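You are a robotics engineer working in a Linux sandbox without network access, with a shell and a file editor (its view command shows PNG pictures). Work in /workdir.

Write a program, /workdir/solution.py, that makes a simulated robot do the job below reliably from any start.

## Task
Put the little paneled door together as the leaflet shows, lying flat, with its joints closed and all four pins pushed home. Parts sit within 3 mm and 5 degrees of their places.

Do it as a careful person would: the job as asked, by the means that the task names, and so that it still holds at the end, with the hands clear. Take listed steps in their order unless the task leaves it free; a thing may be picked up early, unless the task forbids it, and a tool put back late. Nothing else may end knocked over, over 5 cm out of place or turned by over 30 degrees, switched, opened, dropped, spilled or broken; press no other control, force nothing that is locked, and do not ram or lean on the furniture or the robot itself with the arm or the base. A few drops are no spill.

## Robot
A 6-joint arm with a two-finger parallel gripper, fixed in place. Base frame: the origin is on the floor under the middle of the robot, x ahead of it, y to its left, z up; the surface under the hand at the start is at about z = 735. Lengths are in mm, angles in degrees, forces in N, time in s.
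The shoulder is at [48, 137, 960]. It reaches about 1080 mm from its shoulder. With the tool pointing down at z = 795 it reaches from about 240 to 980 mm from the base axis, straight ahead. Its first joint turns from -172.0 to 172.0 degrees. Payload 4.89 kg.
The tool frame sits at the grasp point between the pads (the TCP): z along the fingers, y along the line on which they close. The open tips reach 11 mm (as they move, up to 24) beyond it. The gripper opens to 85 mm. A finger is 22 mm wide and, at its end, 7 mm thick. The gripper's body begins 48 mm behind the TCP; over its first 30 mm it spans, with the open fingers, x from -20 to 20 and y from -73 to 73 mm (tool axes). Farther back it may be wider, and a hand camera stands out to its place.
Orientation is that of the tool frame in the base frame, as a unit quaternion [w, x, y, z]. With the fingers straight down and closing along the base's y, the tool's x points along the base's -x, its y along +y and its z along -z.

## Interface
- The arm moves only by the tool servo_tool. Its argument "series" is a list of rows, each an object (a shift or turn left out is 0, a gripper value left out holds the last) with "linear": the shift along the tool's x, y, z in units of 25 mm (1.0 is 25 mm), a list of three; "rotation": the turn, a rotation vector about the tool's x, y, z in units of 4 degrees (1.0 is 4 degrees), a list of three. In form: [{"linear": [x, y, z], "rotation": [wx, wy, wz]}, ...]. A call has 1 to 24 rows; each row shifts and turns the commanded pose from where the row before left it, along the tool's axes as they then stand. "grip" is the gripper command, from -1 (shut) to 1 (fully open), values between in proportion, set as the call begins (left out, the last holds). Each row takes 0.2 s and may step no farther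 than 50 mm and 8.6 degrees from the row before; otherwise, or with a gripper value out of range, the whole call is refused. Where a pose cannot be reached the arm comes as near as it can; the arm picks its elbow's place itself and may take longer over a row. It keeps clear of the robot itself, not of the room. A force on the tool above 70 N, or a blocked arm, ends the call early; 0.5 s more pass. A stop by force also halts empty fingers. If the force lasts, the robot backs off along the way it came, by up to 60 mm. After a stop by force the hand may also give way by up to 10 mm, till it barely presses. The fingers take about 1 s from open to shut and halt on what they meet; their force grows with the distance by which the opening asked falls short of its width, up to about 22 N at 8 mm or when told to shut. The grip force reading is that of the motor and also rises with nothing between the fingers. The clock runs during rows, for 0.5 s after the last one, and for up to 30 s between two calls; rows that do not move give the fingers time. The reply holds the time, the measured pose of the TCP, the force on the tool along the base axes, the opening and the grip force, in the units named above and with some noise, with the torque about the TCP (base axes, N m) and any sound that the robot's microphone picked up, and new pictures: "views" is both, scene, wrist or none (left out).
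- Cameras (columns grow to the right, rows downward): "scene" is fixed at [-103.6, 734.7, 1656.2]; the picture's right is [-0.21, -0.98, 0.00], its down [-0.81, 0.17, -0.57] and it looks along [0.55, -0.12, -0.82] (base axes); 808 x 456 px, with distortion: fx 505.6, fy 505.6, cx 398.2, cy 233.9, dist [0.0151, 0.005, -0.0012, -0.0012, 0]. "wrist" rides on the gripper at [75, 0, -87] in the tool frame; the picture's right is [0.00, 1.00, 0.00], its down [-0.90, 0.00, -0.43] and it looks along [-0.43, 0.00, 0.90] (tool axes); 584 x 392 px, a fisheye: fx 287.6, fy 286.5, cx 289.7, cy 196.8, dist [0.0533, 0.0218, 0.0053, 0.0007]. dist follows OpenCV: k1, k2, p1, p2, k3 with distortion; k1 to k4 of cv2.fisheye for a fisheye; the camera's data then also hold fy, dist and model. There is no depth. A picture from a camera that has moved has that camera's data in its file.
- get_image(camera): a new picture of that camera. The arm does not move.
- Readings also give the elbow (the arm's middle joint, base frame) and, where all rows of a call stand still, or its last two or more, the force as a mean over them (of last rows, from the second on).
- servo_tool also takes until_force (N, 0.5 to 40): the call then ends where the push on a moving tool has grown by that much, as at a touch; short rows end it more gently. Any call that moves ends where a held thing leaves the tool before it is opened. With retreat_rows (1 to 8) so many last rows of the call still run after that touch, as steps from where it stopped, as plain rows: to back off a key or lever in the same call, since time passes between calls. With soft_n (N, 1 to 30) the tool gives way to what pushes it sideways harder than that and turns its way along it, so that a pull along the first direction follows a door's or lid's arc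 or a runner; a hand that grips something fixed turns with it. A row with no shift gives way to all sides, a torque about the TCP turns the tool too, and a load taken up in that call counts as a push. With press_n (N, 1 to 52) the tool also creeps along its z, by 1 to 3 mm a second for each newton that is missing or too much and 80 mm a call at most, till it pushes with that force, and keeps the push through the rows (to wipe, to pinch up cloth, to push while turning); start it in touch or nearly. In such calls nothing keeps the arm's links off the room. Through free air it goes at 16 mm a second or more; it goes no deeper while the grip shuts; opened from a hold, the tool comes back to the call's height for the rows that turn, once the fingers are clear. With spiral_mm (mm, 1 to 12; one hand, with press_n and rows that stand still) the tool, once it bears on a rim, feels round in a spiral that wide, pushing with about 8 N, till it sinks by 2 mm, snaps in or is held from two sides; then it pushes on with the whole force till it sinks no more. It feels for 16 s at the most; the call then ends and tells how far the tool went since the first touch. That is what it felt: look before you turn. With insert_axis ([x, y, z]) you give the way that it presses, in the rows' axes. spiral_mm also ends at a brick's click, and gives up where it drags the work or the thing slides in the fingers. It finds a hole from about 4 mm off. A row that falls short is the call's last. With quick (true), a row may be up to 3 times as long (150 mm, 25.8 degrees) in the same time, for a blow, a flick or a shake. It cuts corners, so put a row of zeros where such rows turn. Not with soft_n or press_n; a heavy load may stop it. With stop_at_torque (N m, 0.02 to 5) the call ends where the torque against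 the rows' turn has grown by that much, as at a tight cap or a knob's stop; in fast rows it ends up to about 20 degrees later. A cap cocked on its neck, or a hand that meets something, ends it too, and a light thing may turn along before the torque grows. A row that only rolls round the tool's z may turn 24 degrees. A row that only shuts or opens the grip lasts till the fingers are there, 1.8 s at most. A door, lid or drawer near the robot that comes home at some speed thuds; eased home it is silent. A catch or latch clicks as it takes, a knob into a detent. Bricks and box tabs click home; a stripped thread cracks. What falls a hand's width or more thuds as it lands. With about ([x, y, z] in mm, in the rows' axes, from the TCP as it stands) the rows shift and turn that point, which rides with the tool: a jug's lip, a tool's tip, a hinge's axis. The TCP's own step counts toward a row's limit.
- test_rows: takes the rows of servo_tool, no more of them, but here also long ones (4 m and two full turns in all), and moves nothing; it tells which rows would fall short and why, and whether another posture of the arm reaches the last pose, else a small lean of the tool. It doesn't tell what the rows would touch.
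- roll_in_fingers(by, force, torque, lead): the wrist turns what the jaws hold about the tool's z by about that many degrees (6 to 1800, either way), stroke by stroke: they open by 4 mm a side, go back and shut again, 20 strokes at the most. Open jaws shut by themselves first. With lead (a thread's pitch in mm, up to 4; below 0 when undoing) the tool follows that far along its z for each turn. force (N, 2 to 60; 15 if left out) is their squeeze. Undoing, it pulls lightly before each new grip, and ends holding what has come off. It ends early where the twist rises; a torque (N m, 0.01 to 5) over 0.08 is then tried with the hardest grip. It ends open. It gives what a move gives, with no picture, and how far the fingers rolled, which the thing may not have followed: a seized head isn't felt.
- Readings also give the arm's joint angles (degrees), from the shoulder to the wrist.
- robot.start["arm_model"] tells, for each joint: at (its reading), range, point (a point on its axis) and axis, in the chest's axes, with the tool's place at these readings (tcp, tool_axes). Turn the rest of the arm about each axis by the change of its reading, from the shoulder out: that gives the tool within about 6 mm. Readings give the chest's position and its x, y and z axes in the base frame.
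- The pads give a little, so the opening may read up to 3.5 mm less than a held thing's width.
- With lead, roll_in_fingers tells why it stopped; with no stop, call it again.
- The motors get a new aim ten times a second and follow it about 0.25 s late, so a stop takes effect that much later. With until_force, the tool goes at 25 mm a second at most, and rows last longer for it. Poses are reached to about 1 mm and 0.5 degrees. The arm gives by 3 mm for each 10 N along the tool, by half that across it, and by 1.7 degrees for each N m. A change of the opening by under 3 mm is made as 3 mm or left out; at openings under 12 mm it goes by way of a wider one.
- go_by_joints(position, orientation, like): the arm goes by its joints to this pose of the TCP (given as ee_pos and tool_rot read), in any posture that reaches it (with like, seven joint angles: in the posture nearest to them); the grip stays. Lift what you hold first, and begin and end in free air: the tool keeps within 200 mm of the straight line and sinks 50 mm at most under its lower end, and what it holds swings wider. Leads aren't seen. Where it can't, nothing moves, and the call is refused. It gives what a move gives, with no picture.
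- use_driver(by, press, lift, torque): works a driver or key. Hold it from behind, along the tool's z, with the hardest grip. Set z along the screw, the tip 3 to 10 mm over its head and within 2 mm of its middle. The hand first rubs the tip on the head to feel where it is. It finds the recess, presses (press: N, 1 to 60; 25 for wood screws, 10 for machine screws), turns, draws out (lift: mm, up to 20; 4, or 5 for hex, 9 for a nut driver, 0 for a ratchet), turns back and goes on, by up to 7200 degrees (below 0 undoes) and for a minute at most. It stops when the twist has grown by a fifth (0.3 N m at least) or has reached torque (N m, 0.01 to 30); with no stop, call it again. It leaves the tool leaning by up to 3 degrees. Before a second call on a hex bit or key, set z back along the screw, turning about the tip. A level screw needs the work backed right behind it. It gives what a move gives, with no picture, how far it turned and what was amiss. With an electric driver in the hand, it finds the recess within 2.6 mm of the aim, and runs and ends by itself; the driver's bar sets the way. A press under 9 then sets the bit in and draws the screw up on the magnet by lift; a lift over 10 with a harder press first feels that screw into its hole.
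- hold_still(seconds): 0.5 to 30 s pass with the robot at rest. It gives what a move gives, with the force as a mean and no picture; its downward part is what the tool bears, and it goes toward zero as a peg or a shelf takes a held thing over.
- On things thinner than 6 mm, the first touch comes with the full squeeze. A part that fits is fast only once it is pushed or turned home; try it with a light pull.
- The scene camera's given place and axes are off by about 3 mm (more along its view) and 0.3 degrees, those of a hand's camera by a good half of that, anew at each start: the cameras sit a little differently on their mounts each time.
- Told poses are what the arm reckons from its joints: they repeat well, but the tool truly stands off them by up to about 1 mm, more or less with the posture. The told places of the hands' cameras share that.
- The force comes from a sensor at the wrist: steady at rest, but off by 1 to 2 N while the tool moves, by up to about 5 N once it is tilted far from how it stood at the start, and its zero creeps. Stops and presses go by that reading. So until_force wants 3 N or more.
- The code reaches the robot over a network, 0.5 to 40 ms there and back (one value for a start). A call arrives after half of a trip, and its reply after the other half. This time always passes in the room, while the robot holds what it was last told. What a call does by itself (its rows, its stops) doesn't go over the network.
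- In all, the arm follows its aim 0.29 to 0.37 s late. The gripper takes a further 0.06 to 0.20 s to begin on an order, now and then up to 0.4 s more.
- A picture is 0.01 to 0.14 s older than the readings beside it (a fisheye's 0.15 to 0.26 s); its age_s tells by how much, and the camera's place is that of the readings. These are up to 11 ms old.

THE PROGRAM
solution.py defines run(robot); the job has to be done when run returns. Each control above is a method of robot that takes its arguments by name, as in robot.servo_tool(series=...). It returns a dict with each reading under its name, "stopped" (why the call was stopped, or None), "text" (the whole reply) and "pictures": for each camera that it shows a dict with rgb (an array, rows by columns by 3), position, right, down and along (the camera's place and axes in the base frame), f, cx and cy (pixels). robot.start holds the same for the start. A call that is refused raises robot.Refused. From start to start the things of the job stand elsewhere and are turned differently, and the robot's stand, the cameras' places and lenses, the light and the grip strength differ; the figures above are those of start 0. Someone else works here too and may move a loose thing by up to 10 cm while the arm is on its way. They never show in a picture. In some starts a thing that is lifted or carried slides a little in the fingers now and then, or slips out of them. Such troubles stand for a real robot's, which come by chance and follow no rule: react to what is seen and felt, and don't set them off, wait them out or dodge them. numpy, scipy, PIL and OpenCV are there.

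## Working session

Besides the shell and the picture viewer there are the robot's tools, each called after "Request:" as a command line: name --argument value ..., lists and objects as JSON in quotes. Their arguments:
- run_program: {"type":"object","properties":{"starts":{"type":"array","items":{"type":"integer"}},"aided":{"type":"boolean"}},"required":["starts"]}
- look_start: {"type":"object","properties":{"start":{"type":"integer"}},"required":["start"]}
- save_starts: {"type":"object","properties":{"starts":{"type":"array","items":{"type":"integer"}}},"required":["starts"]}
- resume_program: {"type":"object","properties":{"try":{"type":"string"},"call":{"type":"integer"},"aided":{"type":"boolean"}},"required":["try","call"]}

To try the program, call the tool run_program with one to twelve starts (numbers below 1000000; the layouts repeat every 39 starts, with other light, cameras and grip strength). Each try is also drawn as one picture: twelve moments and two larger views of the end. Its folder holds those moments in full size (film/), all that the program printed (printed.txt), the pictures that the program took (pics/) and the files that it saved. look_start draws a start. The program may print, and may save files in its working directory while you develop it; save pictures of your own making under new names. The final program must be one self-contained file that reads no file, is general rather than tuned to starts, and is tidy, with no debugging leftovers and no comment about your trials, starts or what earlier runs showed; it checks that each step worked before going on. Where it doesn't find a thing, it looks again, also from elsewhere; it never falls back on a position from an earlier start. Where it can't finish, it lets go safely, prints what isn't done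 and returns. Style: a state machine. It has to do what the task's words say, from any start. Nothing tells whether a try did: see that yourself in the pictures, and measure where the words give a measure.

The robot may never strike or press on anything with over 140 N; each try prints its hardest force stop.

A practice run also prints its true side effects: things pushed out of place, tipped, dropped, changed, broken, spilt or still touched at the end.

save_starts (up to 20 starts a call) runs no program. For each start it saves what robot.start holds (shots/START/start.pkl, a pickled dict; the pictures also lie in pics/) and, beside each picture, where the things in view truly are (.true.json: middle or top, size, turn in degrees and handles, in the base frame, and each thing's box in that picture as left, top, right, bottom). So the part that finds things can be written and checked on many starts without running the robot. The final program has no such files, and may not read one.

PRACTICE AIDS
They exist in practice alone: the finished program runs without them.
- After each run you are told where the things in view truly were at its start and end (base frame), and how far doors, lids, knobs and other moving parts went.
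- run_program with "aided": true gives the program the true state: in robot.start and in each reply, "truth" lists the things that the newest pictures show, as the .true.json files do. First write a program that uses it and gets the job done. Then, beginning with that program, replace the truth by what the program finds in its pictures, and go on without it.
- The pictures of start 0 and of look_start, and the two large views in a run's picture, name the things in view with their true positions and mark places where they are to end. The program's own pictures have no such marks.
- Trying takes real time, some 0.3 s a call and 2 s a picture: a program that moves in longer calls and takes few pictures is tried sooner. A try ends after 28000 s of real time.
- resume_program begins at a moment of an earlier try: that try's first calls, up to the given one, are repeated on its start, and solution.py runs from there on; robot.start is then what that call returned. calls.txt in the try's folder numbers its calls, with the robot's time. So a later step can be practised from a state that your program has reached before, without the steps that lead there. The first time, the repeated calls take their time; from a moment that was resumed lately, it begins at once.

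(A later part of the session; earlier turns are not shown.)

Request:
run_program --starts '[0,8,9,10,12,17,22,32,34,37,43,69]' --aided true

```text
start 0: the program ran to its end; ended at 28 s after 14 calls; force stops 0; side effects: none; picture: runs/010_start0/film.png
truly, at the start (base frame, mm): knob stile middle [492.0, 579.0, 756.0], turned -138.0 degrees; drilled end rail middle [394.0, 835.0, 746.0], turned -43.0 degrees; drilled end rail middle [728.0, 525.0, 746.0], turned -10.0 degrees; double-grooved rail middle [612.0, 589.0, 746.0], turned -58.0 degrees; raised panel middle [285.0, 953.0, 746.0], turned 62.0 degrees; raised panel middle [552.0, 393.0, 746.0], turned 16.0 degrees; walnut pin middle [425.0, 610.0, 751.0], turned -23.0 degrees; walnut pin middle [241.0, 665.0, 751.0], turned 123.0 degrees; walnut pin middle [347.0, 642.0, 751.0], turned 156.0 degrees; walnut pin middle [323.0, 615.0, 751.0], turned -24.0 degrees; turned spacer middle [686.0, 227.0, 755.0], turned -51.0 degrees; turned spacer middle [653.0, 293.0, 755.0], turned -51.0 degrees; small drill bushing middle [763.0, 303.0, 757.0], turned -51.0 degrees; large drill bushing middle [737.0, 336.0, 757.0], turned -51.0 degrees; bushing holder middle [767.0, 333.0, 748.0], turned -51.0 degrees; small drill bushing middle [785.0, 347.0, 757.0], turned -52.0 degrees
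truly, at the end (base frame, mm): knob stile middle [492.0, 579.0, 756.0], turned -138.0 degrees; drilled end rail middle [394.0, 835.0, 746.0], turned -43.0 degrees; drilled end rail middle [728.0, 525.0, 746.0], turned -10.0 degrees; double-grooved rail middle [612.0, 589.0, 746.0], turned -58.0 degrees; raised panel middle [285.0, 953.0, 746.0], turned 62.0 degrees; raised panel middle [552.0, 393.0, 746.0], turned 16.0 degrees; walnut pin middle [425.0, 610.0, 751.0], turned -23.0 degrees; walnut pin middle [241.0, 665.0, 751.0], turned 123.0 degrees; walnut pin middle [347.0, 642.0, 751.0], turned 156.0 degrees; walnut pin middle [323.0, 615.0, 751.0], turned -24.0 degrees; medium drill bushing middle [758.0, 380.0, 757.0], turned -51.0 degrees; large drill bushing middle [737.0, 336.0, 757.0], turned -51.0 degrees; turned spacer middle [653.0, 293.0, 755.0], turned -51.0 degrees; small drill bushing middle [785.0, 347.0, 757.0], turned -52.0 degrees; bushing holder middle [767.0, 333.0, 748.0], turned -51.0 degrees; small drill bushing middle [763.0, 303.0, 757.0], turned -51.0 degrees
truly, parts that move: brown mailer right inner wall turns from 90 (shut) to 0 (open) degrees: -0 at the start, -0 to -0 on the way, -0 at the end

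start 8: the program ran to its end; ended at 27 s after 14 calls; force stops 0; side effects: none; picture: runs/010_start8/film.png
truly, at the start (base frame, mm): knob stile middle [492.0, 506.0, 756.0], turned -128.0 degrees; drilled end rail middle [334.0, 843.0, 746.0], turned 59.0 degrees; drilled end rail middle [614.0, 311.0, 746.0], turned -51.0 degrees; double-grooved rail middle [636.0, 470.0, 746.0], turned -57.0 degrees; raised panel middle [385.0, 684.0, 746.0], turned -72.0 degrees; raised panel middle [509.0, 375.0, 746.0], turned -24.0 degrees; walnut pin middle [291.0, 630.0, 751.0], turned 44.0 degrees; walnut pin middle [388.0, 964.0, 751.0], turned -71.0 degrees; walnut pin middle [238.0, 786.0, 751.0], turned -151.0 degrees; walnut pin middle [198.0, 615.0, 751.0], turned -77.0 degrees; turned spacer middle [652.0, 222.0, 755.0], turned -51.0 degrees; turned spacer middle [686.0, 157.0, 755.0], turned -51.0 degrees; large drill bushing middle [737.0, 265.0, 757.0], turned -51.0 degrees; small drill bushing middle [763.0, 233.0, 757.0], turned -51.0 degrees; medium drill bushing middle [758.0, 309.0, 757.0], turned -51.0 degrees; bushing holder middle [767.0, 263.0, 748.0], turned -51.0 degrees
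truly, at the end (base frame, mm): knob stile middle [492.0, 506.0, 756.0], turned -128.0 degrees; drilled end rail middle [334.0, 843.0, 746.0], turned 59.0 degrees; drilled end rail middle [614.0, 311.0, 746.0], turned -51.0 degrees; double-grooved rail middle [636.0, 470.0, 746.0], turned -57.0 degrees; raised panel middle [385.0, 684.0, 746.0], turned -72.0 degrees; raised panel middle [509.0, 375.0, 746.0], turned -24.0 degrees; walnut pin middle [291.0, 630.0, 751.0], turned 44.0 degrees; walnut pin middle [388.0, 964.0, 751.0], turned -71.0 degrees; walnut pin middle [238.0, 786.0, 751.0], turned -151.0 degrees; walnut pin middle [198.0, 615.0, 751.0], turned -77.0 degrees; medium drill bushing middle [758.0, 309.0, 757.0], turned -51.0 degrees; large drill bushing middle [737.0, 265.0, 757.0], turned -51.0 degrees; turned spacer middle [652.0, 222.0, 755.0], turned -51.0 degrees; small drill bushing middle [785.0, 276.0, 757.0], turned -51.0 degrees; bushing holder middle [767.0, 263.0, 748.0], turned -51.0 degrees; small drill bushing middle [763.0, 233.0, 757.0], turned -51.0 degrees
truly, parts that move: brown mailer right inner wall turns from 90 (shut) to 0 (open) degrees: -0 at the start, -0 to -0 on the way, -0 at the end

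start 9: the program ran to its end; ended at 26 s after 14 calls; force stops 0; side effects: none; picture: runs/010_start9/film.png
truly, at the start (base frame, mm): knob stile middle [370.0, 510.0, 756.0], turned 123.0 degrees; drilled end rail middle [490.0, 843.0, 746.0], turned -46.0 degrees; drilled end rail middle [745.0, 416.0, 746.0], turned -45.0 degrees; double-grooved rail middle [567.0, 547.0, 746.0], turned -143.0 degrees; raised panel middle [315.0, 863.0, 746.0], turned 41.0 degrees; raised panel middle [563.0, 400.0, 746.0], turned -65.0 degrees; walnut pin middle [187.0, 699.0, 751.0], turned 160.0 degrees; walnut pin middle [391.0, 391.0, 751.0], turned 56.0 degrees; walnut pin middle [444.0, 602.0, 751.0], turned -176.0 degrees; walnut pin middle [523.0, 778.0, 751.0], turned -70.0 degrees; pin holder middle [268.0, 675.0, 750.0], turned -51.0 degrees; hinge stile middle [578.0, 646.0, 746.0], turned -51.0 degrees
truly, at the end (base frame, mm): knob stile middle [370.0, 510.0, 756.0], turned 123.0 degrees; drilled end rail middle [490.0, 843.0, 746.0], turned -46.0 degrees; drilled end rail middle [745.0, 416.0, 746.0], turned -45.0 degrees; double-grooved rail middle [567.0, 547.0, 746.0], turned -143.0 degrees; raised panel middle [315.0, 863.0, 746.0], turned 41.0 degrees; raised panel middle [563.0, 400.0, 746.0], turned -65.0 degrees; walnut pin middle [187.0, 699.0, 751.0], turned 160.0 degrees; walnut pin middle [391.0, 391.0, 751.0], turned 56.0 degrees; walnut pin middle [444.0, 602.0, 751.0], turned -176.0 degrees; walnut pin middle [523.0, 778.0, 751.0], turned -70.0 degrees; medium drill bushing middle [794.0, 274.0, 757.0], turned -51.0 degrees; large drill bushing middle [772.0, 230.0, 757.0], turned -51.0 degrees; turned spacer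 middle [688.0, 187.0, 755.0], turned -51.0 degrees; small drill bushing middle [820.0, 241.0, 757.0], turned -51.0 degrees; bushing holder middle [803.0, 227.0, 748.0], turned -51.0 degrees; small drill bushing middle [799.0, 197.0, 757.0], turned -51.0 degrees
truly, parts that move: brown mailer right inner wall turns from 90 (shut) to 0 (open) degrees: -0 at the start, -0 to -0 on the way, -0 at the end; brown mailer right wall top turns from 90 (shut) to 0 (open) degrees: -0 at the start, -0 to -0 on the way, -0 at the end

start 10: the program ran to its end; ended at 26 s after 14 calls; force stops 0; side effects: none; picture: runs/010_start10/film.png
truly, at the start (base frame, mm): knob stile middle [461.0, 436.0, 756.0], turned 14.0 degrees; drilled end rail middle [328.0, 768.0, 746.0], turned 132.0 degrees; drilled end rail middle [568.0, 287.0, 746.0], turned -52.0 degrees; double-grooved rail middle [342.0, 508.0, 746.0], turned -43.0 degrees; raised panel middle [422.0, 901.0, 746.0], turned 71.0 degrees; raised panel middle [662.0, 422.0, 746.0], turned -94.0 degrees; walnut pin middle [110.0, 722.0, 751.0], turned -178.0 degrees; walnut pin middle [364.0, 599.0, 751.0], turned -76.0 degrees; walnut pin middle [439.0, 599.0, 751.0], turned 46.0 degrees; walnut pin middle [214.0, 571.0, 751.0], turned 169.0 degrees; hinge stile middle [507.0, 646.0, 746.0], turned -51.0 degrees; pin holder middle [197.0, 675.0, 750.0], turned -51.0 degrees; leaflet middle [676.0, 711.0, 868.0], turned -51.0 degrees
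truly, at the end (base frame, mm): knob stile middle [461.0, 436.0, 756.0], turned 14.0 degrees; drilled end rail middle [328.0, 768.0, 746.0], turned 132.0 degrees; drilled end rail middle [568.0, 287.0, 746.0], turned -52.0 degrees; double-grooved rail middle [342.0, 508.0, 746.0], turned -43.0 degrees; raised panel middle [422.0, 901.0, 746.0], turned 71.0 degrees; raised panel middle [662.0, 422.0, 746.0], turned -94.0 degrees; walnut pin middle [110.0, 722.0, 751.0], turned -178.0 degrees; walnut pin middle [364.0, 599.0, 751.0], turned -76.0 degrees; walnut pin middle [439.0, 599.0, 751.0], turned 46.0 degrees; walnut pin middle [214.0, 571.0, 751.0], turned 169.0 degrees; medium drill bushing middle [723.0, 274.0, 757.0], turned -51.0 degrees; large drill bushing middle [702.0, 230.0, 757.0], turned -51.0 degrees; turned spacer middle [617.0, 187.0, 755.0], turned -51.0 degrees; small drill bushing middle [749.0, 241.0, 757.0], turned -52.0 degrees; bushing holder middle [732.0, 227.0, 748.0], turned -51.0 degrees; small drill bushing middle [728.0, 197.0, 757.0], turned -51.0 degrees
truly, parts that move: brown mailer right inner wall turns from 90 (shut) to 0 (open) degrees: -0 at the start, -0 to -0 on the way, -0 at the end; brown mailer right wall top turns from 90 (shut) to 0 (open) degrees: -0 at the start, -0 to -0 on the way, -0 at the end

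start 12: the program ran to its end; ended at 27 s after 14 calls; force stops 0; side effects: none; picture: runs/010_start12/film.png
truly, at the start (base frame, mm): knob stile middle [467.0, 603.0, 756.0], turned 83.0 degrees; drilled end rail middle [424.0, 799.0, 746.0], turned -33.0 degrees; drilled end rail middle [697.0, 558.0, 746.0], turned 137.0 degrees; double-grooved rail middle [724.0, 396.0, 746.0], turned 127.0 degrees; raised panel middle [394.0, 964.0, 746.0], turned 138.0 degrees; raised panel middle [559.0, 423.0, 746.0], turned 177.0 degrees; walnut pin middle [418.0, 416.0, 751.0], turned 59.0 degrees; walnut pin middle [372.0, 858.0, 751.0], turned -35.0 degrees; walnut pin middle [226.0, 798.0, 751.0], turned -124.0 degrees; walnut pin middle [313.0, 964.0, 751.0], turned 33.0 degrees; pin holder middle [268.0, 745.0, 750.0], turned -51.0 degrees
truly, at the end (base frame, mm): knob stile middle [467.0, 603.0, 756.0], turned 83.0 degrees; drilled end rail middle [424.0, 799.0, 746.0], turned -33.0 degrees; drilled end rail middle [697.0, 558.0, 746.0], turned 137.0 degrees; double-grooved rail middle [724.0, 396.0, 746.0], turned 127.0 degrees; raised panel middle [394.0, 964.0, 746.0], turned 138.0 degrees; raised panel middle [559.0, 423.0, 746.0], turned 177.0 degrees; walnut pin middle [418.0, 416.0, 751.0], turned 59.0 degrees; walnut pin middle [372.0, 858.0, 751.0], turned -35.0 degrees; medium drill bushing middle [794.0, 345.0, 757.0], turned -51.0 degrees; large drill bushing middle [772.0, 301.0, 757.0], turned -51.0 degrees; turned spacer middle [688.0, 258.0, 755.0], turned -51.0 degrees; small drill bushing middle [820.0, 312.0, 757.0], turned -52.0 degrees; bushing holder middle [803.0, 298.0, 748.0], turned -51.0 degrees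; small drill bushing middle [799.0, 268.0, 757.0], turned -51.0 degrees; medium drill bushing middle [846.0, 279.0, 757.0], turned -51.0 degrees; turned spacer middle [721.0, 192.0, 755.0], turned -51.0 degrees
truly, parts that move: brown mailer right inner wall turns from 90 (shut) to 0 (open) degrees: -0 at the start, -0 to -0 on the way, -0 at the end; brown mailer right wall top turns from 90 (shut) to 0 (open) degrees: -0 at the start, -0 to -0 on the way, -0 at the end

start 17: the program ran to its end; ended at 26 s after 14 calls; force stops 0; side effects: none; picture: runs/010_start17/film.png
truly, at the start (base frame, mm): knob stile middle [444.0, 608.0, 756.0], turned 135.0 degrees; drilled end rail middle [353.0, 779.0, 746.0], turned -59.0 degrees; drilled end rail middle [641.0, 476.0, 746.0], turned 66.0 degrees; double-grooved rail middle [297.0, 593.0, 746.0], turned -21.0 degrees; raised panel middle [330.0, 928.0, 746.0], turned -31.0 degrees; raised panel middle [397.0, 516.0, 746.0], turned 137.0 degrees; walnut pin middle [255.0, 872.0, 751.0], turned 26.0 degrees; walnut pin middle [120.0, 764.0, 751.0], turned 9.0 degrees; walnut pin middle [516.0, 479.0, 751.0], turned -99.0 degrees; walnut pin middle [224.0, 836.0, 751.0], turned 113.0 degrees; turned spacer middle [653.0, 222.0, 755.0], turned -51.0 degrees; large drill bushing middle [737.0, 265.0, 757.0], turned -51.0 degrees; turned spacer middle [686.0, 157.0, 755.0], turned -51.0 degrees; medium drill bushing middle [758.0, 309.0, 757.0], turned -51.0 degrees; small drill bushing middle [763.0, 232.0, 757.0], turned -51.0 degrees; bushing holder middle [767.0, 263.0, 748.0], turned -51.0 degrees
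truly, at the end (base frame, mm): knob stile middle [444.0, 608.0, 756.0], turned 135.0 degrees; drilled end rail middle [353.0, 779.0, 746.0], turned -59.0 degrees; drilled end rail middle [641.0, 476.0, 746.0], turned 66.0 degrees; double-grooved rail middle [297.0, 593.0, 746.0], turned -21.0 degrees; raised panel middle [330.0, 928.0, 746.0], turned -31.0 degrees; raised panel middle [397.0, 516.0, 746.0], turned 137.0 degrees; walnut pin middle [255.0, 872.0, 751.0], turned 26.0 degrees; walnut pin middle [120.0, 764.0, 751.0], turned 9.0 degrees; walnut pin middle [516.0, 479.0, 751.0], turned -99.0 degrees; walnut pin middle [224.0, 836.0, 751.0], turned 113.0 degrees; medium drill bushing middle [758.0, 309.0, 757.0], turned -51.0 degrees; large drill bushing middle [737.0, 265.0, 757.0], turned -51.0 degrees; turned spacer middle [653.0, 222.0, 755.0], turned -51.0 degrees; small drill bushing middle [785.0, 276.0, 757.0], turned -52.0 degrees; bushing holder middle [767.0, 263.0, 748.0], turned -51.0 degrees; small drill bushing middle [763.0, 232.0, 757.0], turned -51.0 degrees
truly, parts that move: brown mailer right inner wall turns from 90 (shut) to 0 (open) degrees: -0 at the start, -0 to -0 on the way, -0 at the end

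start 22: the program ran to its end; ended at 28 s after 14 calls; force stops 0; side effects: none; picture: runs/010_start22/film.png
truly, at the start (base frame, mm): knob stile middle [348.0, 554.0, 756.0], turned -18.0 degrees; drilled end rail middle [234.0, 752.0, 746.0], turned -179.0 degrees; drilled end rail middle [603.0, 446.0, 746.0], turned -96.0 degrees; double-grooved rail middle [391.0, 349.0, 746.0], turned 155.0 degrees; raised panel middle [239.0, 468.0, 746.0], turned 38.0 degrees; raised panel middle [478.0, 251.0, 746.0], turned 91.0 degrees; walnut pin middle [345.0, 697.0, 751.0], turned 31.0 degrees; walnut pin middle [291.0, 392.0, 751.0], turned 156.0 degrees; walnut pin middle [456.0, 712.0, 749.0], turned 138.0 degrees; walnut pin middle [414.0, 757.0, 751.0], turned 12.0 degrees; pin holder middle [162.0, 639.0, 750.0], turned -51.0 degrees; hinge stile middle [472.0, 611.0, 746.0], turned -51.0 degrees
truly, at the end (base frame, mm): knob stile middle [348.0, 554.0, 756.0], turned -18.0 degrees; drilled end rail middle [234.0, 752.0, 746.0], turned -179.0 degrees; drilled end rail middle [603.0, 446.0, 746.0], turned -96.0 degrees; double-grooved rail middle [391.0, 349.0, 746.0], turned 155.0 degrees; raised panel middle [239.0, 468.0, 746.0], turned 38.0 degrees; raised panel middle [478.0, 251.0, 746.0], turned 91.0 degrees; walnut pin middle [345.0, 697.0, 751.0], turned 31.0 degrees; walnut pin middle [291.0, 392.0, 751.0], turned 156.0 degrees; walnut pin middle [456.0, 712.0, 749.0], turned 138.0 degrees; walnut pin middle [414.0, 757.0, 751.0], turned 12.0 degrees; medium drill bushing middle [688.0, 239.0, 757.0], turned -51.0 degrees; large drill bushing middle [666.0, 195.0, 757.0], turned -51.0 degrees; turned spacer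 middle [582.0, 152.0, 755.0], turned -51.0 degrees; small drill bushing middle [714.0, 205.0, 757.0], turned -52.0 degrees; bushing holder middle [697.0, 192.0, 748.0], turned -51.0 degrees; small drill bushing middle [693.0, 162.0, 757.0], turned -51.0 degrees
truly, parts that move: brown mailer right inner wall turns from 90 (shut) to 0 (open) degrees: -0 at the start, -0 to -0 on the way, -0 at the end

start 32: the program ran to its end; ended at 27 s after 14 calls; force stops 0; side effects: none; picture: runs/010_start32/film.png
truly, at the start (base frame, mm): knob stile middle [557.0, 405.0, 756.0], turned -54.0 degrees; drilled end rail middle [516.0, 703.0, 746.0], turned -51.0 degrees; drilled end rail middle [765.0, 273.0, 746.0], turned -25.0 degrees; double-grooved rail middle [812.0, 467.0, 746.0], turned 154.0 degrees; raised panel middle [437.0, 766.0, 746.0], turned -126.0 degrees; raised panel middle [625.0, 510.0, 746.0], turned -144.0 degrees; walnut pin middle [606.0, 767.0, 751.0], turned -159.0 degrees; walnut pin middle [468.0, 396.0, 751.0], turned -78.0 degrees; walnut pin middle [563.0, 638.0, 751.0], turned 74.0 degrees; walnut pin middle [530.0, 589.0, 751.0], turned 59.0 degrees
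truly, at the end (base frame, mm): knob stile middle [557.0, 405.0, 756.0], turned -54.0 degrees; drilled end rail middle [516.0, 703.0, 746.0], turned -51.0 degrees; drilled end rail middle [765.0, 273.0, 746.0], turned -25.0 degrees; double-grooved rail middle [812.0, 467.0, 746.0], turned 154.0 degrees; raised panel middle [437.0, 766.0, 746.0], turned -126.0 degrees; raised panel middle [625.0, 510.0, 746.0], turned -144.0 degrees; walnut pin middle [606.0, 767.0, 751.0], turned -159.0 degrees; walnut pin middle [468.0, 396.0, 751.0], turned -78.0 degrees; walnut pin middle [563.0, 638.0, 751.0], turned 74.0 degrees; walnut pin middle [530.0, 589.0, 751.0], turned 59.0 degrees; medium drill bushing middle [900.0, 239.0, 757.0], turned -51.0 degrees; large drill bushing middle [879.0, 195.0, 757.0], turned -51.0 degrees; turned spacer middle [794.0, 152.0, 755.0], turned -51.0 degrees; small drill bushing middle [926.0, 205.0, 757.0], turned -52.0 degrees; bushing holder middle [909.0, 192.0, 748.0], turned -51.0 degrees; small drill bushing middle [905.0, 162.0, 757.0], turned -51.0 degrees
truly, parts that move: brown mailer right inner wall turns from 90 (shut) to 0 (open) degrees: -0 at the start, -0 to -0 on the way, -0 at the end; brown mailer right wall top turns from 90 (shut) to 0 (open) degrees: -0 at the start, -0 to -0 on the way, -0 at the end

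start 34: the program ran to its end; ended at 27 s after 14 calls; force stops 0; side effects: none; picture: runs/010_start34/film.png
truly, at the start (base frame, mm): knob stile middle [461.0, 333.0, 756.0], turned -141.0 degrees; drilled end rail middle [345.0, 653.0, 746.0], turned -30.0 degrees; drilled end rail middle [605.0, 164.0, 746.0], turned -40.0 degrees; double-grooved rail middle [663.0, 353.0, 746.0], turned -66.0 degrees; raised panel middle [404.0, 541.0, 746.0], turned 68.0 degrees; raised panel middle [501.0, 253.0, 746.0], turned -49.0 degrees; walnut pin middle [519.0, 814.0, 751.0], turned -128.0 degrees; walnut pin middle [225.0, 685.0, 751.0], turned -117.0 degrees; walnut pin middle [425.0, 434.0, 751.0], turned -60.0 degrees; walnut pin middle [171.0, 682.0, 751.0], turned 61.0 degrees; pin holder middle [233.0, 568.0, 750.0], turned -51.0 degrees; cherry sample middle [147.0, 820.0, 743.0], turned -55.0 degrees; brown mailer right inner wall middle [54.0, 869.0, 736.0], turned to -0.0 degrees (shut 90.0, open 0.0)
truly, at the end (base frame, mm): knob stile middle [461.0, 333.0, 756.0], turned -141.0 degrees; drilled end rail middle [345.0, 653.0, 746.0], turned -30.0 degrees; drilled end rail middle [605.0, 164.0, 746.0], turned -40.0 degrees; double-grooved rail middle [663.0, 353.0, 746.0], turned -66.0 degrees; raised panel middle [404.0, 541.0, 746.0], turned 68.0 degrees; raised panel middle [501.0, 253.0, 746.0], turned -49.0 degrees; walnut pin middle [519.0, 814.0, 751.0], turned -128.0 degrees; walnut pin middle [425.0, 434.0, 751.0], turned -60.0 degrees; medium drill bushing middle [758.0, 168.0, 757.0], turned -51.0 degrees; large drill bushing middle [737.0, 124.0, 757.0], turned -51.0 degrees; turned spacer middle [653.0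, 81.0, 755.0], turned -51.0 degrees; small drill bushing middle [785.0, 135.0, 757.0], turned -52.0 degrees; bushing holder middle [767.0, 121.0, 748.0], turned -51.0 degrees; small drill bushing middle [763.0, 91.0, 757.0], turned -51.0 degrees; medium drill bushing middle [811.0, 102.0, 757.0], turned -51.0 degrees; turned spacer middle [686.0, 15.0, 755.0], turned -51.0 degrees
truly, parts that move: brown mailer right inner wall turns from 90 (shut) to 0 (open) degrees: -0 at the start, -0 to -0 on the way, -0 at the end; brown mailer right wall top turns from 90 (shut) to 0 (open) degrees: -0 at the start, -0 to -0 on the way, -0 at the end

start 37: the program ran to its end; ended at 28 s after 14 calls; force stops 0; side effects: none; picture: runs/010_start37/film.png
truly, at the start (base frame, mm): knob stile middle [396.0, 444.0, 756.0], turned -48.0 degrees; drilled end rail middle [444.0, 566.0, 746.0], turned 26.0 degrees; drilled end rail middle [730.0, 356.0, 746.0], turned -56.0 degrees; double-grooved rail middle [587.0, 430.0, 746.0], turned -113.0 degrees; raised panel middle [458.0, 722.0, 746.0], turned -156.0 degrees; raised panel middle [561.0, 255.0, 746.0], turned -137.0 degrees; walnut pin middle [240.0, 480.0, 742.0], turned -155.0 degrees; walnut pin middle [139.0, 664.0, 751.0], turned -118.0 degrees; walnut pin middle [288.0, 701.0, 751.0], turned 118.0 degrees; walnut pin middle [491.0, 317.0, 751.0], turned 124.0 degrees; pin holder middle [254.0, 600.0, 750.0], turned -56.0 degrees; hinge stile middle [578.0, 576.0, 746.0], turned -51.0 degrees
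truly, at the end (base frame, mm): knob stile middle [396.0, 444.0, 756.0], turned -48.0 degrees; drilled end rail middle [444.0, 566.0, 746.0], turned 26.0 degrees; drilled end rail middle [730.0, 356.0, 746.0], turned -56.0 degrees; double-grooved rail middle [587.0, 430.0, 746.0], turned -113.0 degrees; raised panel middle [458.0, 722.0, 746.0], turned -156.0 degrees; raised panel middle [561.0, 255.0, 746.0], turned -137.0 degrees; walnut pin middle [240.0, 480.0, 742.0], turned -155.0 degrees; walnut pin middle [139.0, 664.0, 751.0], turned -118.0 degrees; walnut pin middle [288.0, 701.0, 751.0], turned 118.0 degrees; walnut pin middle [491.0, 317.0, 751.0], turned 124.0 degrees; medium drill bushing middle [794.0, 203.0, 757.0], turned -51.0 degrees; large drill bushing middle [772.0, 159.0, 757.0], turned -51.0 degrees; turned spacer middle [688.0, 116.0, 755.0], turned -51.0 degrees; small drill bushing middle [820.0, 170.0, 757.0], turned -52.0 degrees; bushing holder middle [803.0, 156.0, 748.0], turned -51.0 degrees; small drill bushing middle [799.0, 126.0, 757.0], turned -51.0 degrees
truly, parts that move: brown mailer right inner wall turns from 90 (shut) to 0 (open) degrees: -0 at the start, -0 to -0 on the way, -0 at the end

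start 43: the program ran to its end; ended at 28 s after 14 calls; force stops 0; side effects: none; picture: runs/010_start43/film.png
truly, at the start (base frame, mm): knob stile middle [381.0, 398.0, 756.0], turned -37.0 degrees; drilled end rail middle [421.0, 604.0, 746.0], turned 31.0 degrees; drilled end rail middle [733.0, 326.0, 746.0], turned 132.0 degrees; double-grooved rail middle [673.0, 360.0, 746.0], turned -51.0 degrees; raised panel middle [216.0, 639.0, 746.0], turned -63.0 degrees; raised panel middle [535.0, 236.0, 746.0], turned 24.0 degrees; walnut pin middle [505.0, 719.0, 751.0], turned -9.0 degrees; walnut pin middle [567.0, 467.0, 751.0], turned 131.0 degrees; walnut pin middle [629.0, 428.0, 751.0], turned -119.0 degrees; walnut pin middle [543.0, 446.0, 751.0], turned -46.0 degrees; pin holder middle [303.0, 568.0, 750.0], turned -51.0 degrees
truly, at the end (base frame, mm): knob stile middle [381.0, 398.0, 756.0], turned -37.0 degrees; drilled end rail middle [421.0, 604.0, 746.0], turned 31.0 degrees; drilled end rail middle [733.0, 326.0, 746.0], turned 132.0 degrees; double-grooved rail middle [673.0, 360.0, 746.0], turned -51.0 degrees; raised panel middle [216.0, 639.0, 746.0], turned -63.0 degrees; raised panel middle [535.0, 236.0, 746.0], turned 24.0 degrees; walnut pin middle [505.0, 719.0, 751.0], turned -9.0 degrees; walnut pin middle [567.0, 467.0, 751.0], turned 131.0 degrees; walnut pin middle [629.0, 428.0, 751.0], turned -119.0 degrees; walnut pin middle [543.0, 446.0, 751.0], turned -46.0 degrees; medium drill bushing middle [829.0, 168.0, 757.0], turned -51.0 degrees; large drill bushing middle [808.0, 124.0, 757.0], turned -51.0 degrees; turned spacer middle [723.0, 81.0, 755.0], turned -51.0 degrees; small drill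 bushing middle [855.0, 135.0, 757.0], turned -52.0 degrees; bushing holder middle [838.0, 121.0, 748.0], turned -51.0 degrees; small drill bushing middle [834.0, 91.0, 757.0], turned -51.0 degrees
truly, parts that move: brown mailer right inner wall turns from 90 (shut) to 0 (open) degrees: -0 at the start, -0 to -0 on the way, -0 at the end

start 69: the program ran to its end; ended at 28 s after 14 calls; force stops 0; side effects: none; picture: runs/010_start69/film.png
truly, at the start (base frame, mm): knob stile middle [723.0, 385.0, 756.0], turned 47.0 degrees; drilled end rail middle [482.0, 664.0, 746.0], turned -55.0 degrees; drilled end rail middle [805.0, 306.0, 746.0], turned -129.0 degrees; double-grooved rail middle [699.0, 232.0, 746.0], turned 122.0 degrees; raised panel middle [500.0, 825.0, 746.0], turned -54.0 degrees; raised panel middle [562.0, 460.0, 746.0], turned 76.0 degrees; walnut pin middle [399.0, 513.0, 751.0], turned -9.0 degrees; walnut pin middle [299.0, 724.0, 751.0], turned 125.0 degrees; walnut pin middle [416.0, 747.0, 751.0], turned 10.0 degrees; walnut pin middle [452.0, 712.0, 751.0], turned 126.0 degrees; turned spacer middle [759.0, 116.0, 755.0], turned -51.0 degrees; turned spacer middle [792.0, 50.0, 755.0], turned -51.0 degrees; large drill bushing middle [843.0, 159.0, 757.0], turned -51.0 degrees; small drill bushing middle [869.0, 126.0, 757.0], turned -51.0 degrees
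truly, at the end (base frame, mm): knob stile middle [723.0, 385.0, 756.0], turned 47.0 degrees; drilled end rail middle [482.0, 664.0, 746.0], turned -55.0 degrees; drilled end rail middle [805.0, 306.0, 746.0], turned -129.0 degrees; double-grooved rail middle [699.0, 232.0, 746.0], turned 122.0 degrees; raised panel middle [500.0, 825.0, 746.0], turned -54.0 degrees; raised panel middle [562.0, 460.0, 746.0], turned 76.0 degrees; walnut pin middle [399.0, 513.0, 751.0], turned -9.0 degrees; walnut pin middle [299.0, 724.0, 751.0], turned 125.0 degrees; walnut pin middle [416.0, 747.0, 751.0], turned 10.0 degrees; walnut pin middle [452.0, 712.0, 751.0], turned 126.0 degrees; medium drill bushing middle [864.0, 203.0, 757.0], turned -51.0 degrees; large drill bushing middle [843.0, 159.0, 757.0], turned -51.0 degrees; turned spacer middle [759.0, 116.0, 755.0], turned -51.0 degrees; small drill bushing middle [891.0, 170.0, 757.0], turned -52.0 degrees; bushing holder middle [873.0, 156.0, 748.0], turned -51.0 degrees; small drill bushing middle [869.0, 126.0, 757.0], turned -51.0 degrees
truly, parts that move: brown mailer right inner wall turns from 90 (shut) to 0 (open) degrees: -0 at the start, -0 to -0 on the way, -0 at the end; brown mailer right wall top turns from 90 (shut) to 0 (open) degrees: -0 at the start, -0 to -0 on the way, -0 at the end
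```

```bash
cd /workdir && ls -la && cat src/10_geometry.py
```

```text
total 96
drwxr-xr-x  9 agent agent  4096 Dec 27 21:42 .
drwxr-xr-x 22 root  root   4096 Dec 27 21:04 ..
drwxr-xr-x  2 agent agent  4096 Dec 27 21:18 __pycache__
-rw-r--r--  1 agent agent  2367 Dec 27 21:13 cam.py
-rw-r--r--  1 agent agent  1303 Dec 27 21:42 dev_survey.py
-rw-r--r--  1 agent agent   990 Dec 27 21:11 hinge.json
-rw-r--r--  1 agent agent   854 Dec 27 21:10 lay.py
-rw-r--r--  1 agent agent  2535 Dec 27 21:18 lib.py
-rw-r--r--  1 agent agent   552 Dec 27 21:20 mont.py
drwxr-xr-x  2 agent agent  4096 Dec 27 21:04 pics
drwxr-xr-x 22 agent agent  4096 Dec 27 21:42 runs
drwxr-xr-x 42 agent agent  4096 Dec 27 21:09 shots
-rw-r--r--  1 agent agent 12553 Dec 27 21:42 solution.py
drwxr-xr-x  2 agent agent  4096 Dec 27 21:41 src
drwxr-xr-x  3 agent agent  4096 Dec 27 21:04 start0
-rw-r--r--  1 agent agent  1055 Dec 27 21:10 t1.py
-rw-r--r--  1 agent agent  2166 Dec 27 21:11 t2.py
-rw-r--r--  1 agent agent   554 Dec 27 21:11 t3.py
-rw-r--r--  1 agent agent   398 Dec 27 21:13 t4.py
drwxr-xr-x  2 agent agent  4096 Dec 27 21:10 v
"""Puts the paneled door together in the order of its leaflet.

Lengths are in mm, angles in degrees, forces in N.  The door's frame sits under the middle of
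the hinge stile: x along the stile, y towards the batten behind it, z up from the bench.
"""
import itertools

import cv2
import numpy as np
from scipy.spatial.transform import Rotation


class Setback(Exception):
    """A step did not go as meant; the state machine looks again and tries anew."""


# ----------------------------------------------------------------------------------------------
# Geometry
# ----------------------------------------------------------------------------------------------

UP = np.array([0.0, 0.0, 1.0])


def rotation(vector):
    return Rotation.from_rotvec(vector, degrees=True).as_matrix()


def rotation_vector(matrix):
    return Rotation.from_matrix(matrix).as_rotvec(degrees=True)


def about_z(angle):
    c, s = np.cos(np.radians(angle)), np.sin(np.radians(angle))
    return np.array([[c, -s, 0.0], [s, c, 0.0], [0.0, 0.0, 1.0]])


def heading(vector):
    return np.degrees(np.arctan2(vector[1], vector[0]))


def wrap(angle, period=360.0):
    return (angle + period / 2) % period - period / 2


def norm(vectors):
    return np.linalg.norm(vectors, axis=-1)


def unit(vectors):
    return vectors / (norm(vectors)[..., None] + 1e-12)


class Pose:
    """A rigid frame.  Called with points of its own, it gives them in its parent's frame."""

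    def __init__(self, p, axes=None):
        self.p = np.array(p, float)
        self.axes = np.eye(3) if axes is None else axes

    def __call__(self, points):
        return np.asarray(points, float) @ self.axes.T + self.p

    def __mul__(self, other):
        return Pose(self(other.p), self.axes @ other.axes)

    def local(self, points):
        return (np.asarray(points, float) - self.p) @ self.axes

    def inverse(self):
        return Pose(-self.p @ self.axes, self.axes.T)

    def nudged(self, step):
        """Shifted by step[:3] and turned by step[3:], both along its own axes."""
        return self * Pose(step[:3], rotation(step[3:]))

    @property
    def yaw(self):
        return heading(self.axes[:, 0])

    @property
    def tilt(self):
        return np.degrees(np.arccos(np.clip(self.axes[2, 2], -1.0, 1.0)))


def flat(x, y, z=0.0, yaw=0.0):
    return Pose([x, y, z], about_z(yaw))


class Hand(Pose):
    """A pose of the tool with its closing line level.

    With no lean the fingers point down and the camera looks out towards yaw; a positive lean
    swings the fingertips out that way too.
    """

    def __init__(self, p, yaw, lean=0.0):
        c, s = np.cos(np.radians(lean)), np.sin(np.radians(lean))
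        super().__init__(p, about_z(yaw) @ np.array([[-c, 0.0, s], [0.0, 1.0, 0.0], [-s, 0.0, -c]]))
        self.turn, self.lean = yaw, lean

    def shifted(self, by):
        return Hand(self.p + by, self.turn, self.lean)

    def at_height(self, z):
        return Hand([self.p[0], self.p[1], z], self.turn, self.lean)

    def carried(self, source, target):
        """Where the hand is once the thing it holds has gone from one level pose to another."""
        turn = target.yaw - source.yaw
        return Hand(target.p + about_z(turn) @ (self.p - source.p), self.turn + turn, self.lean)


def box(x, y, z):
    """The corners of a box; each argument is a range, or a half width about zero."""
    spans = [s if isinstance(s, tuple) else (-s, s) for s in (x, y, z)]
    return np.array(list(itertools.product(*spans)), float)


def ring(x, y, z, radius, count=20):
    angles = np.linspace(0, 2 * np.pi, count, endpoint=False)
    return np.stack([x + radius * np.cos(angles), y + radius * np.sin(angles), np.full(count, z)], 1)


def turned(*profile):
    """Points round a turned body on the z axis, from (height, radius) pairs."""
    return np.vstack([ring(0, 0, z, radius) for z, radius in profile])


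def lattice(x, y, z, pitch):
    """Points that fill a box, given as for box()."""
    spans = [s if isinstance(s, tuple) else (-s, s) for s in (x, y, z)]
    ticks = [np.linspace(a, b, int(np.ceil(abs(b - a) / pitch)) + 1) for a, b in spans]
    return np.stack(np.meshgrid(*ticks, indexing="ij"), -1).reshape(-1, 3)
```

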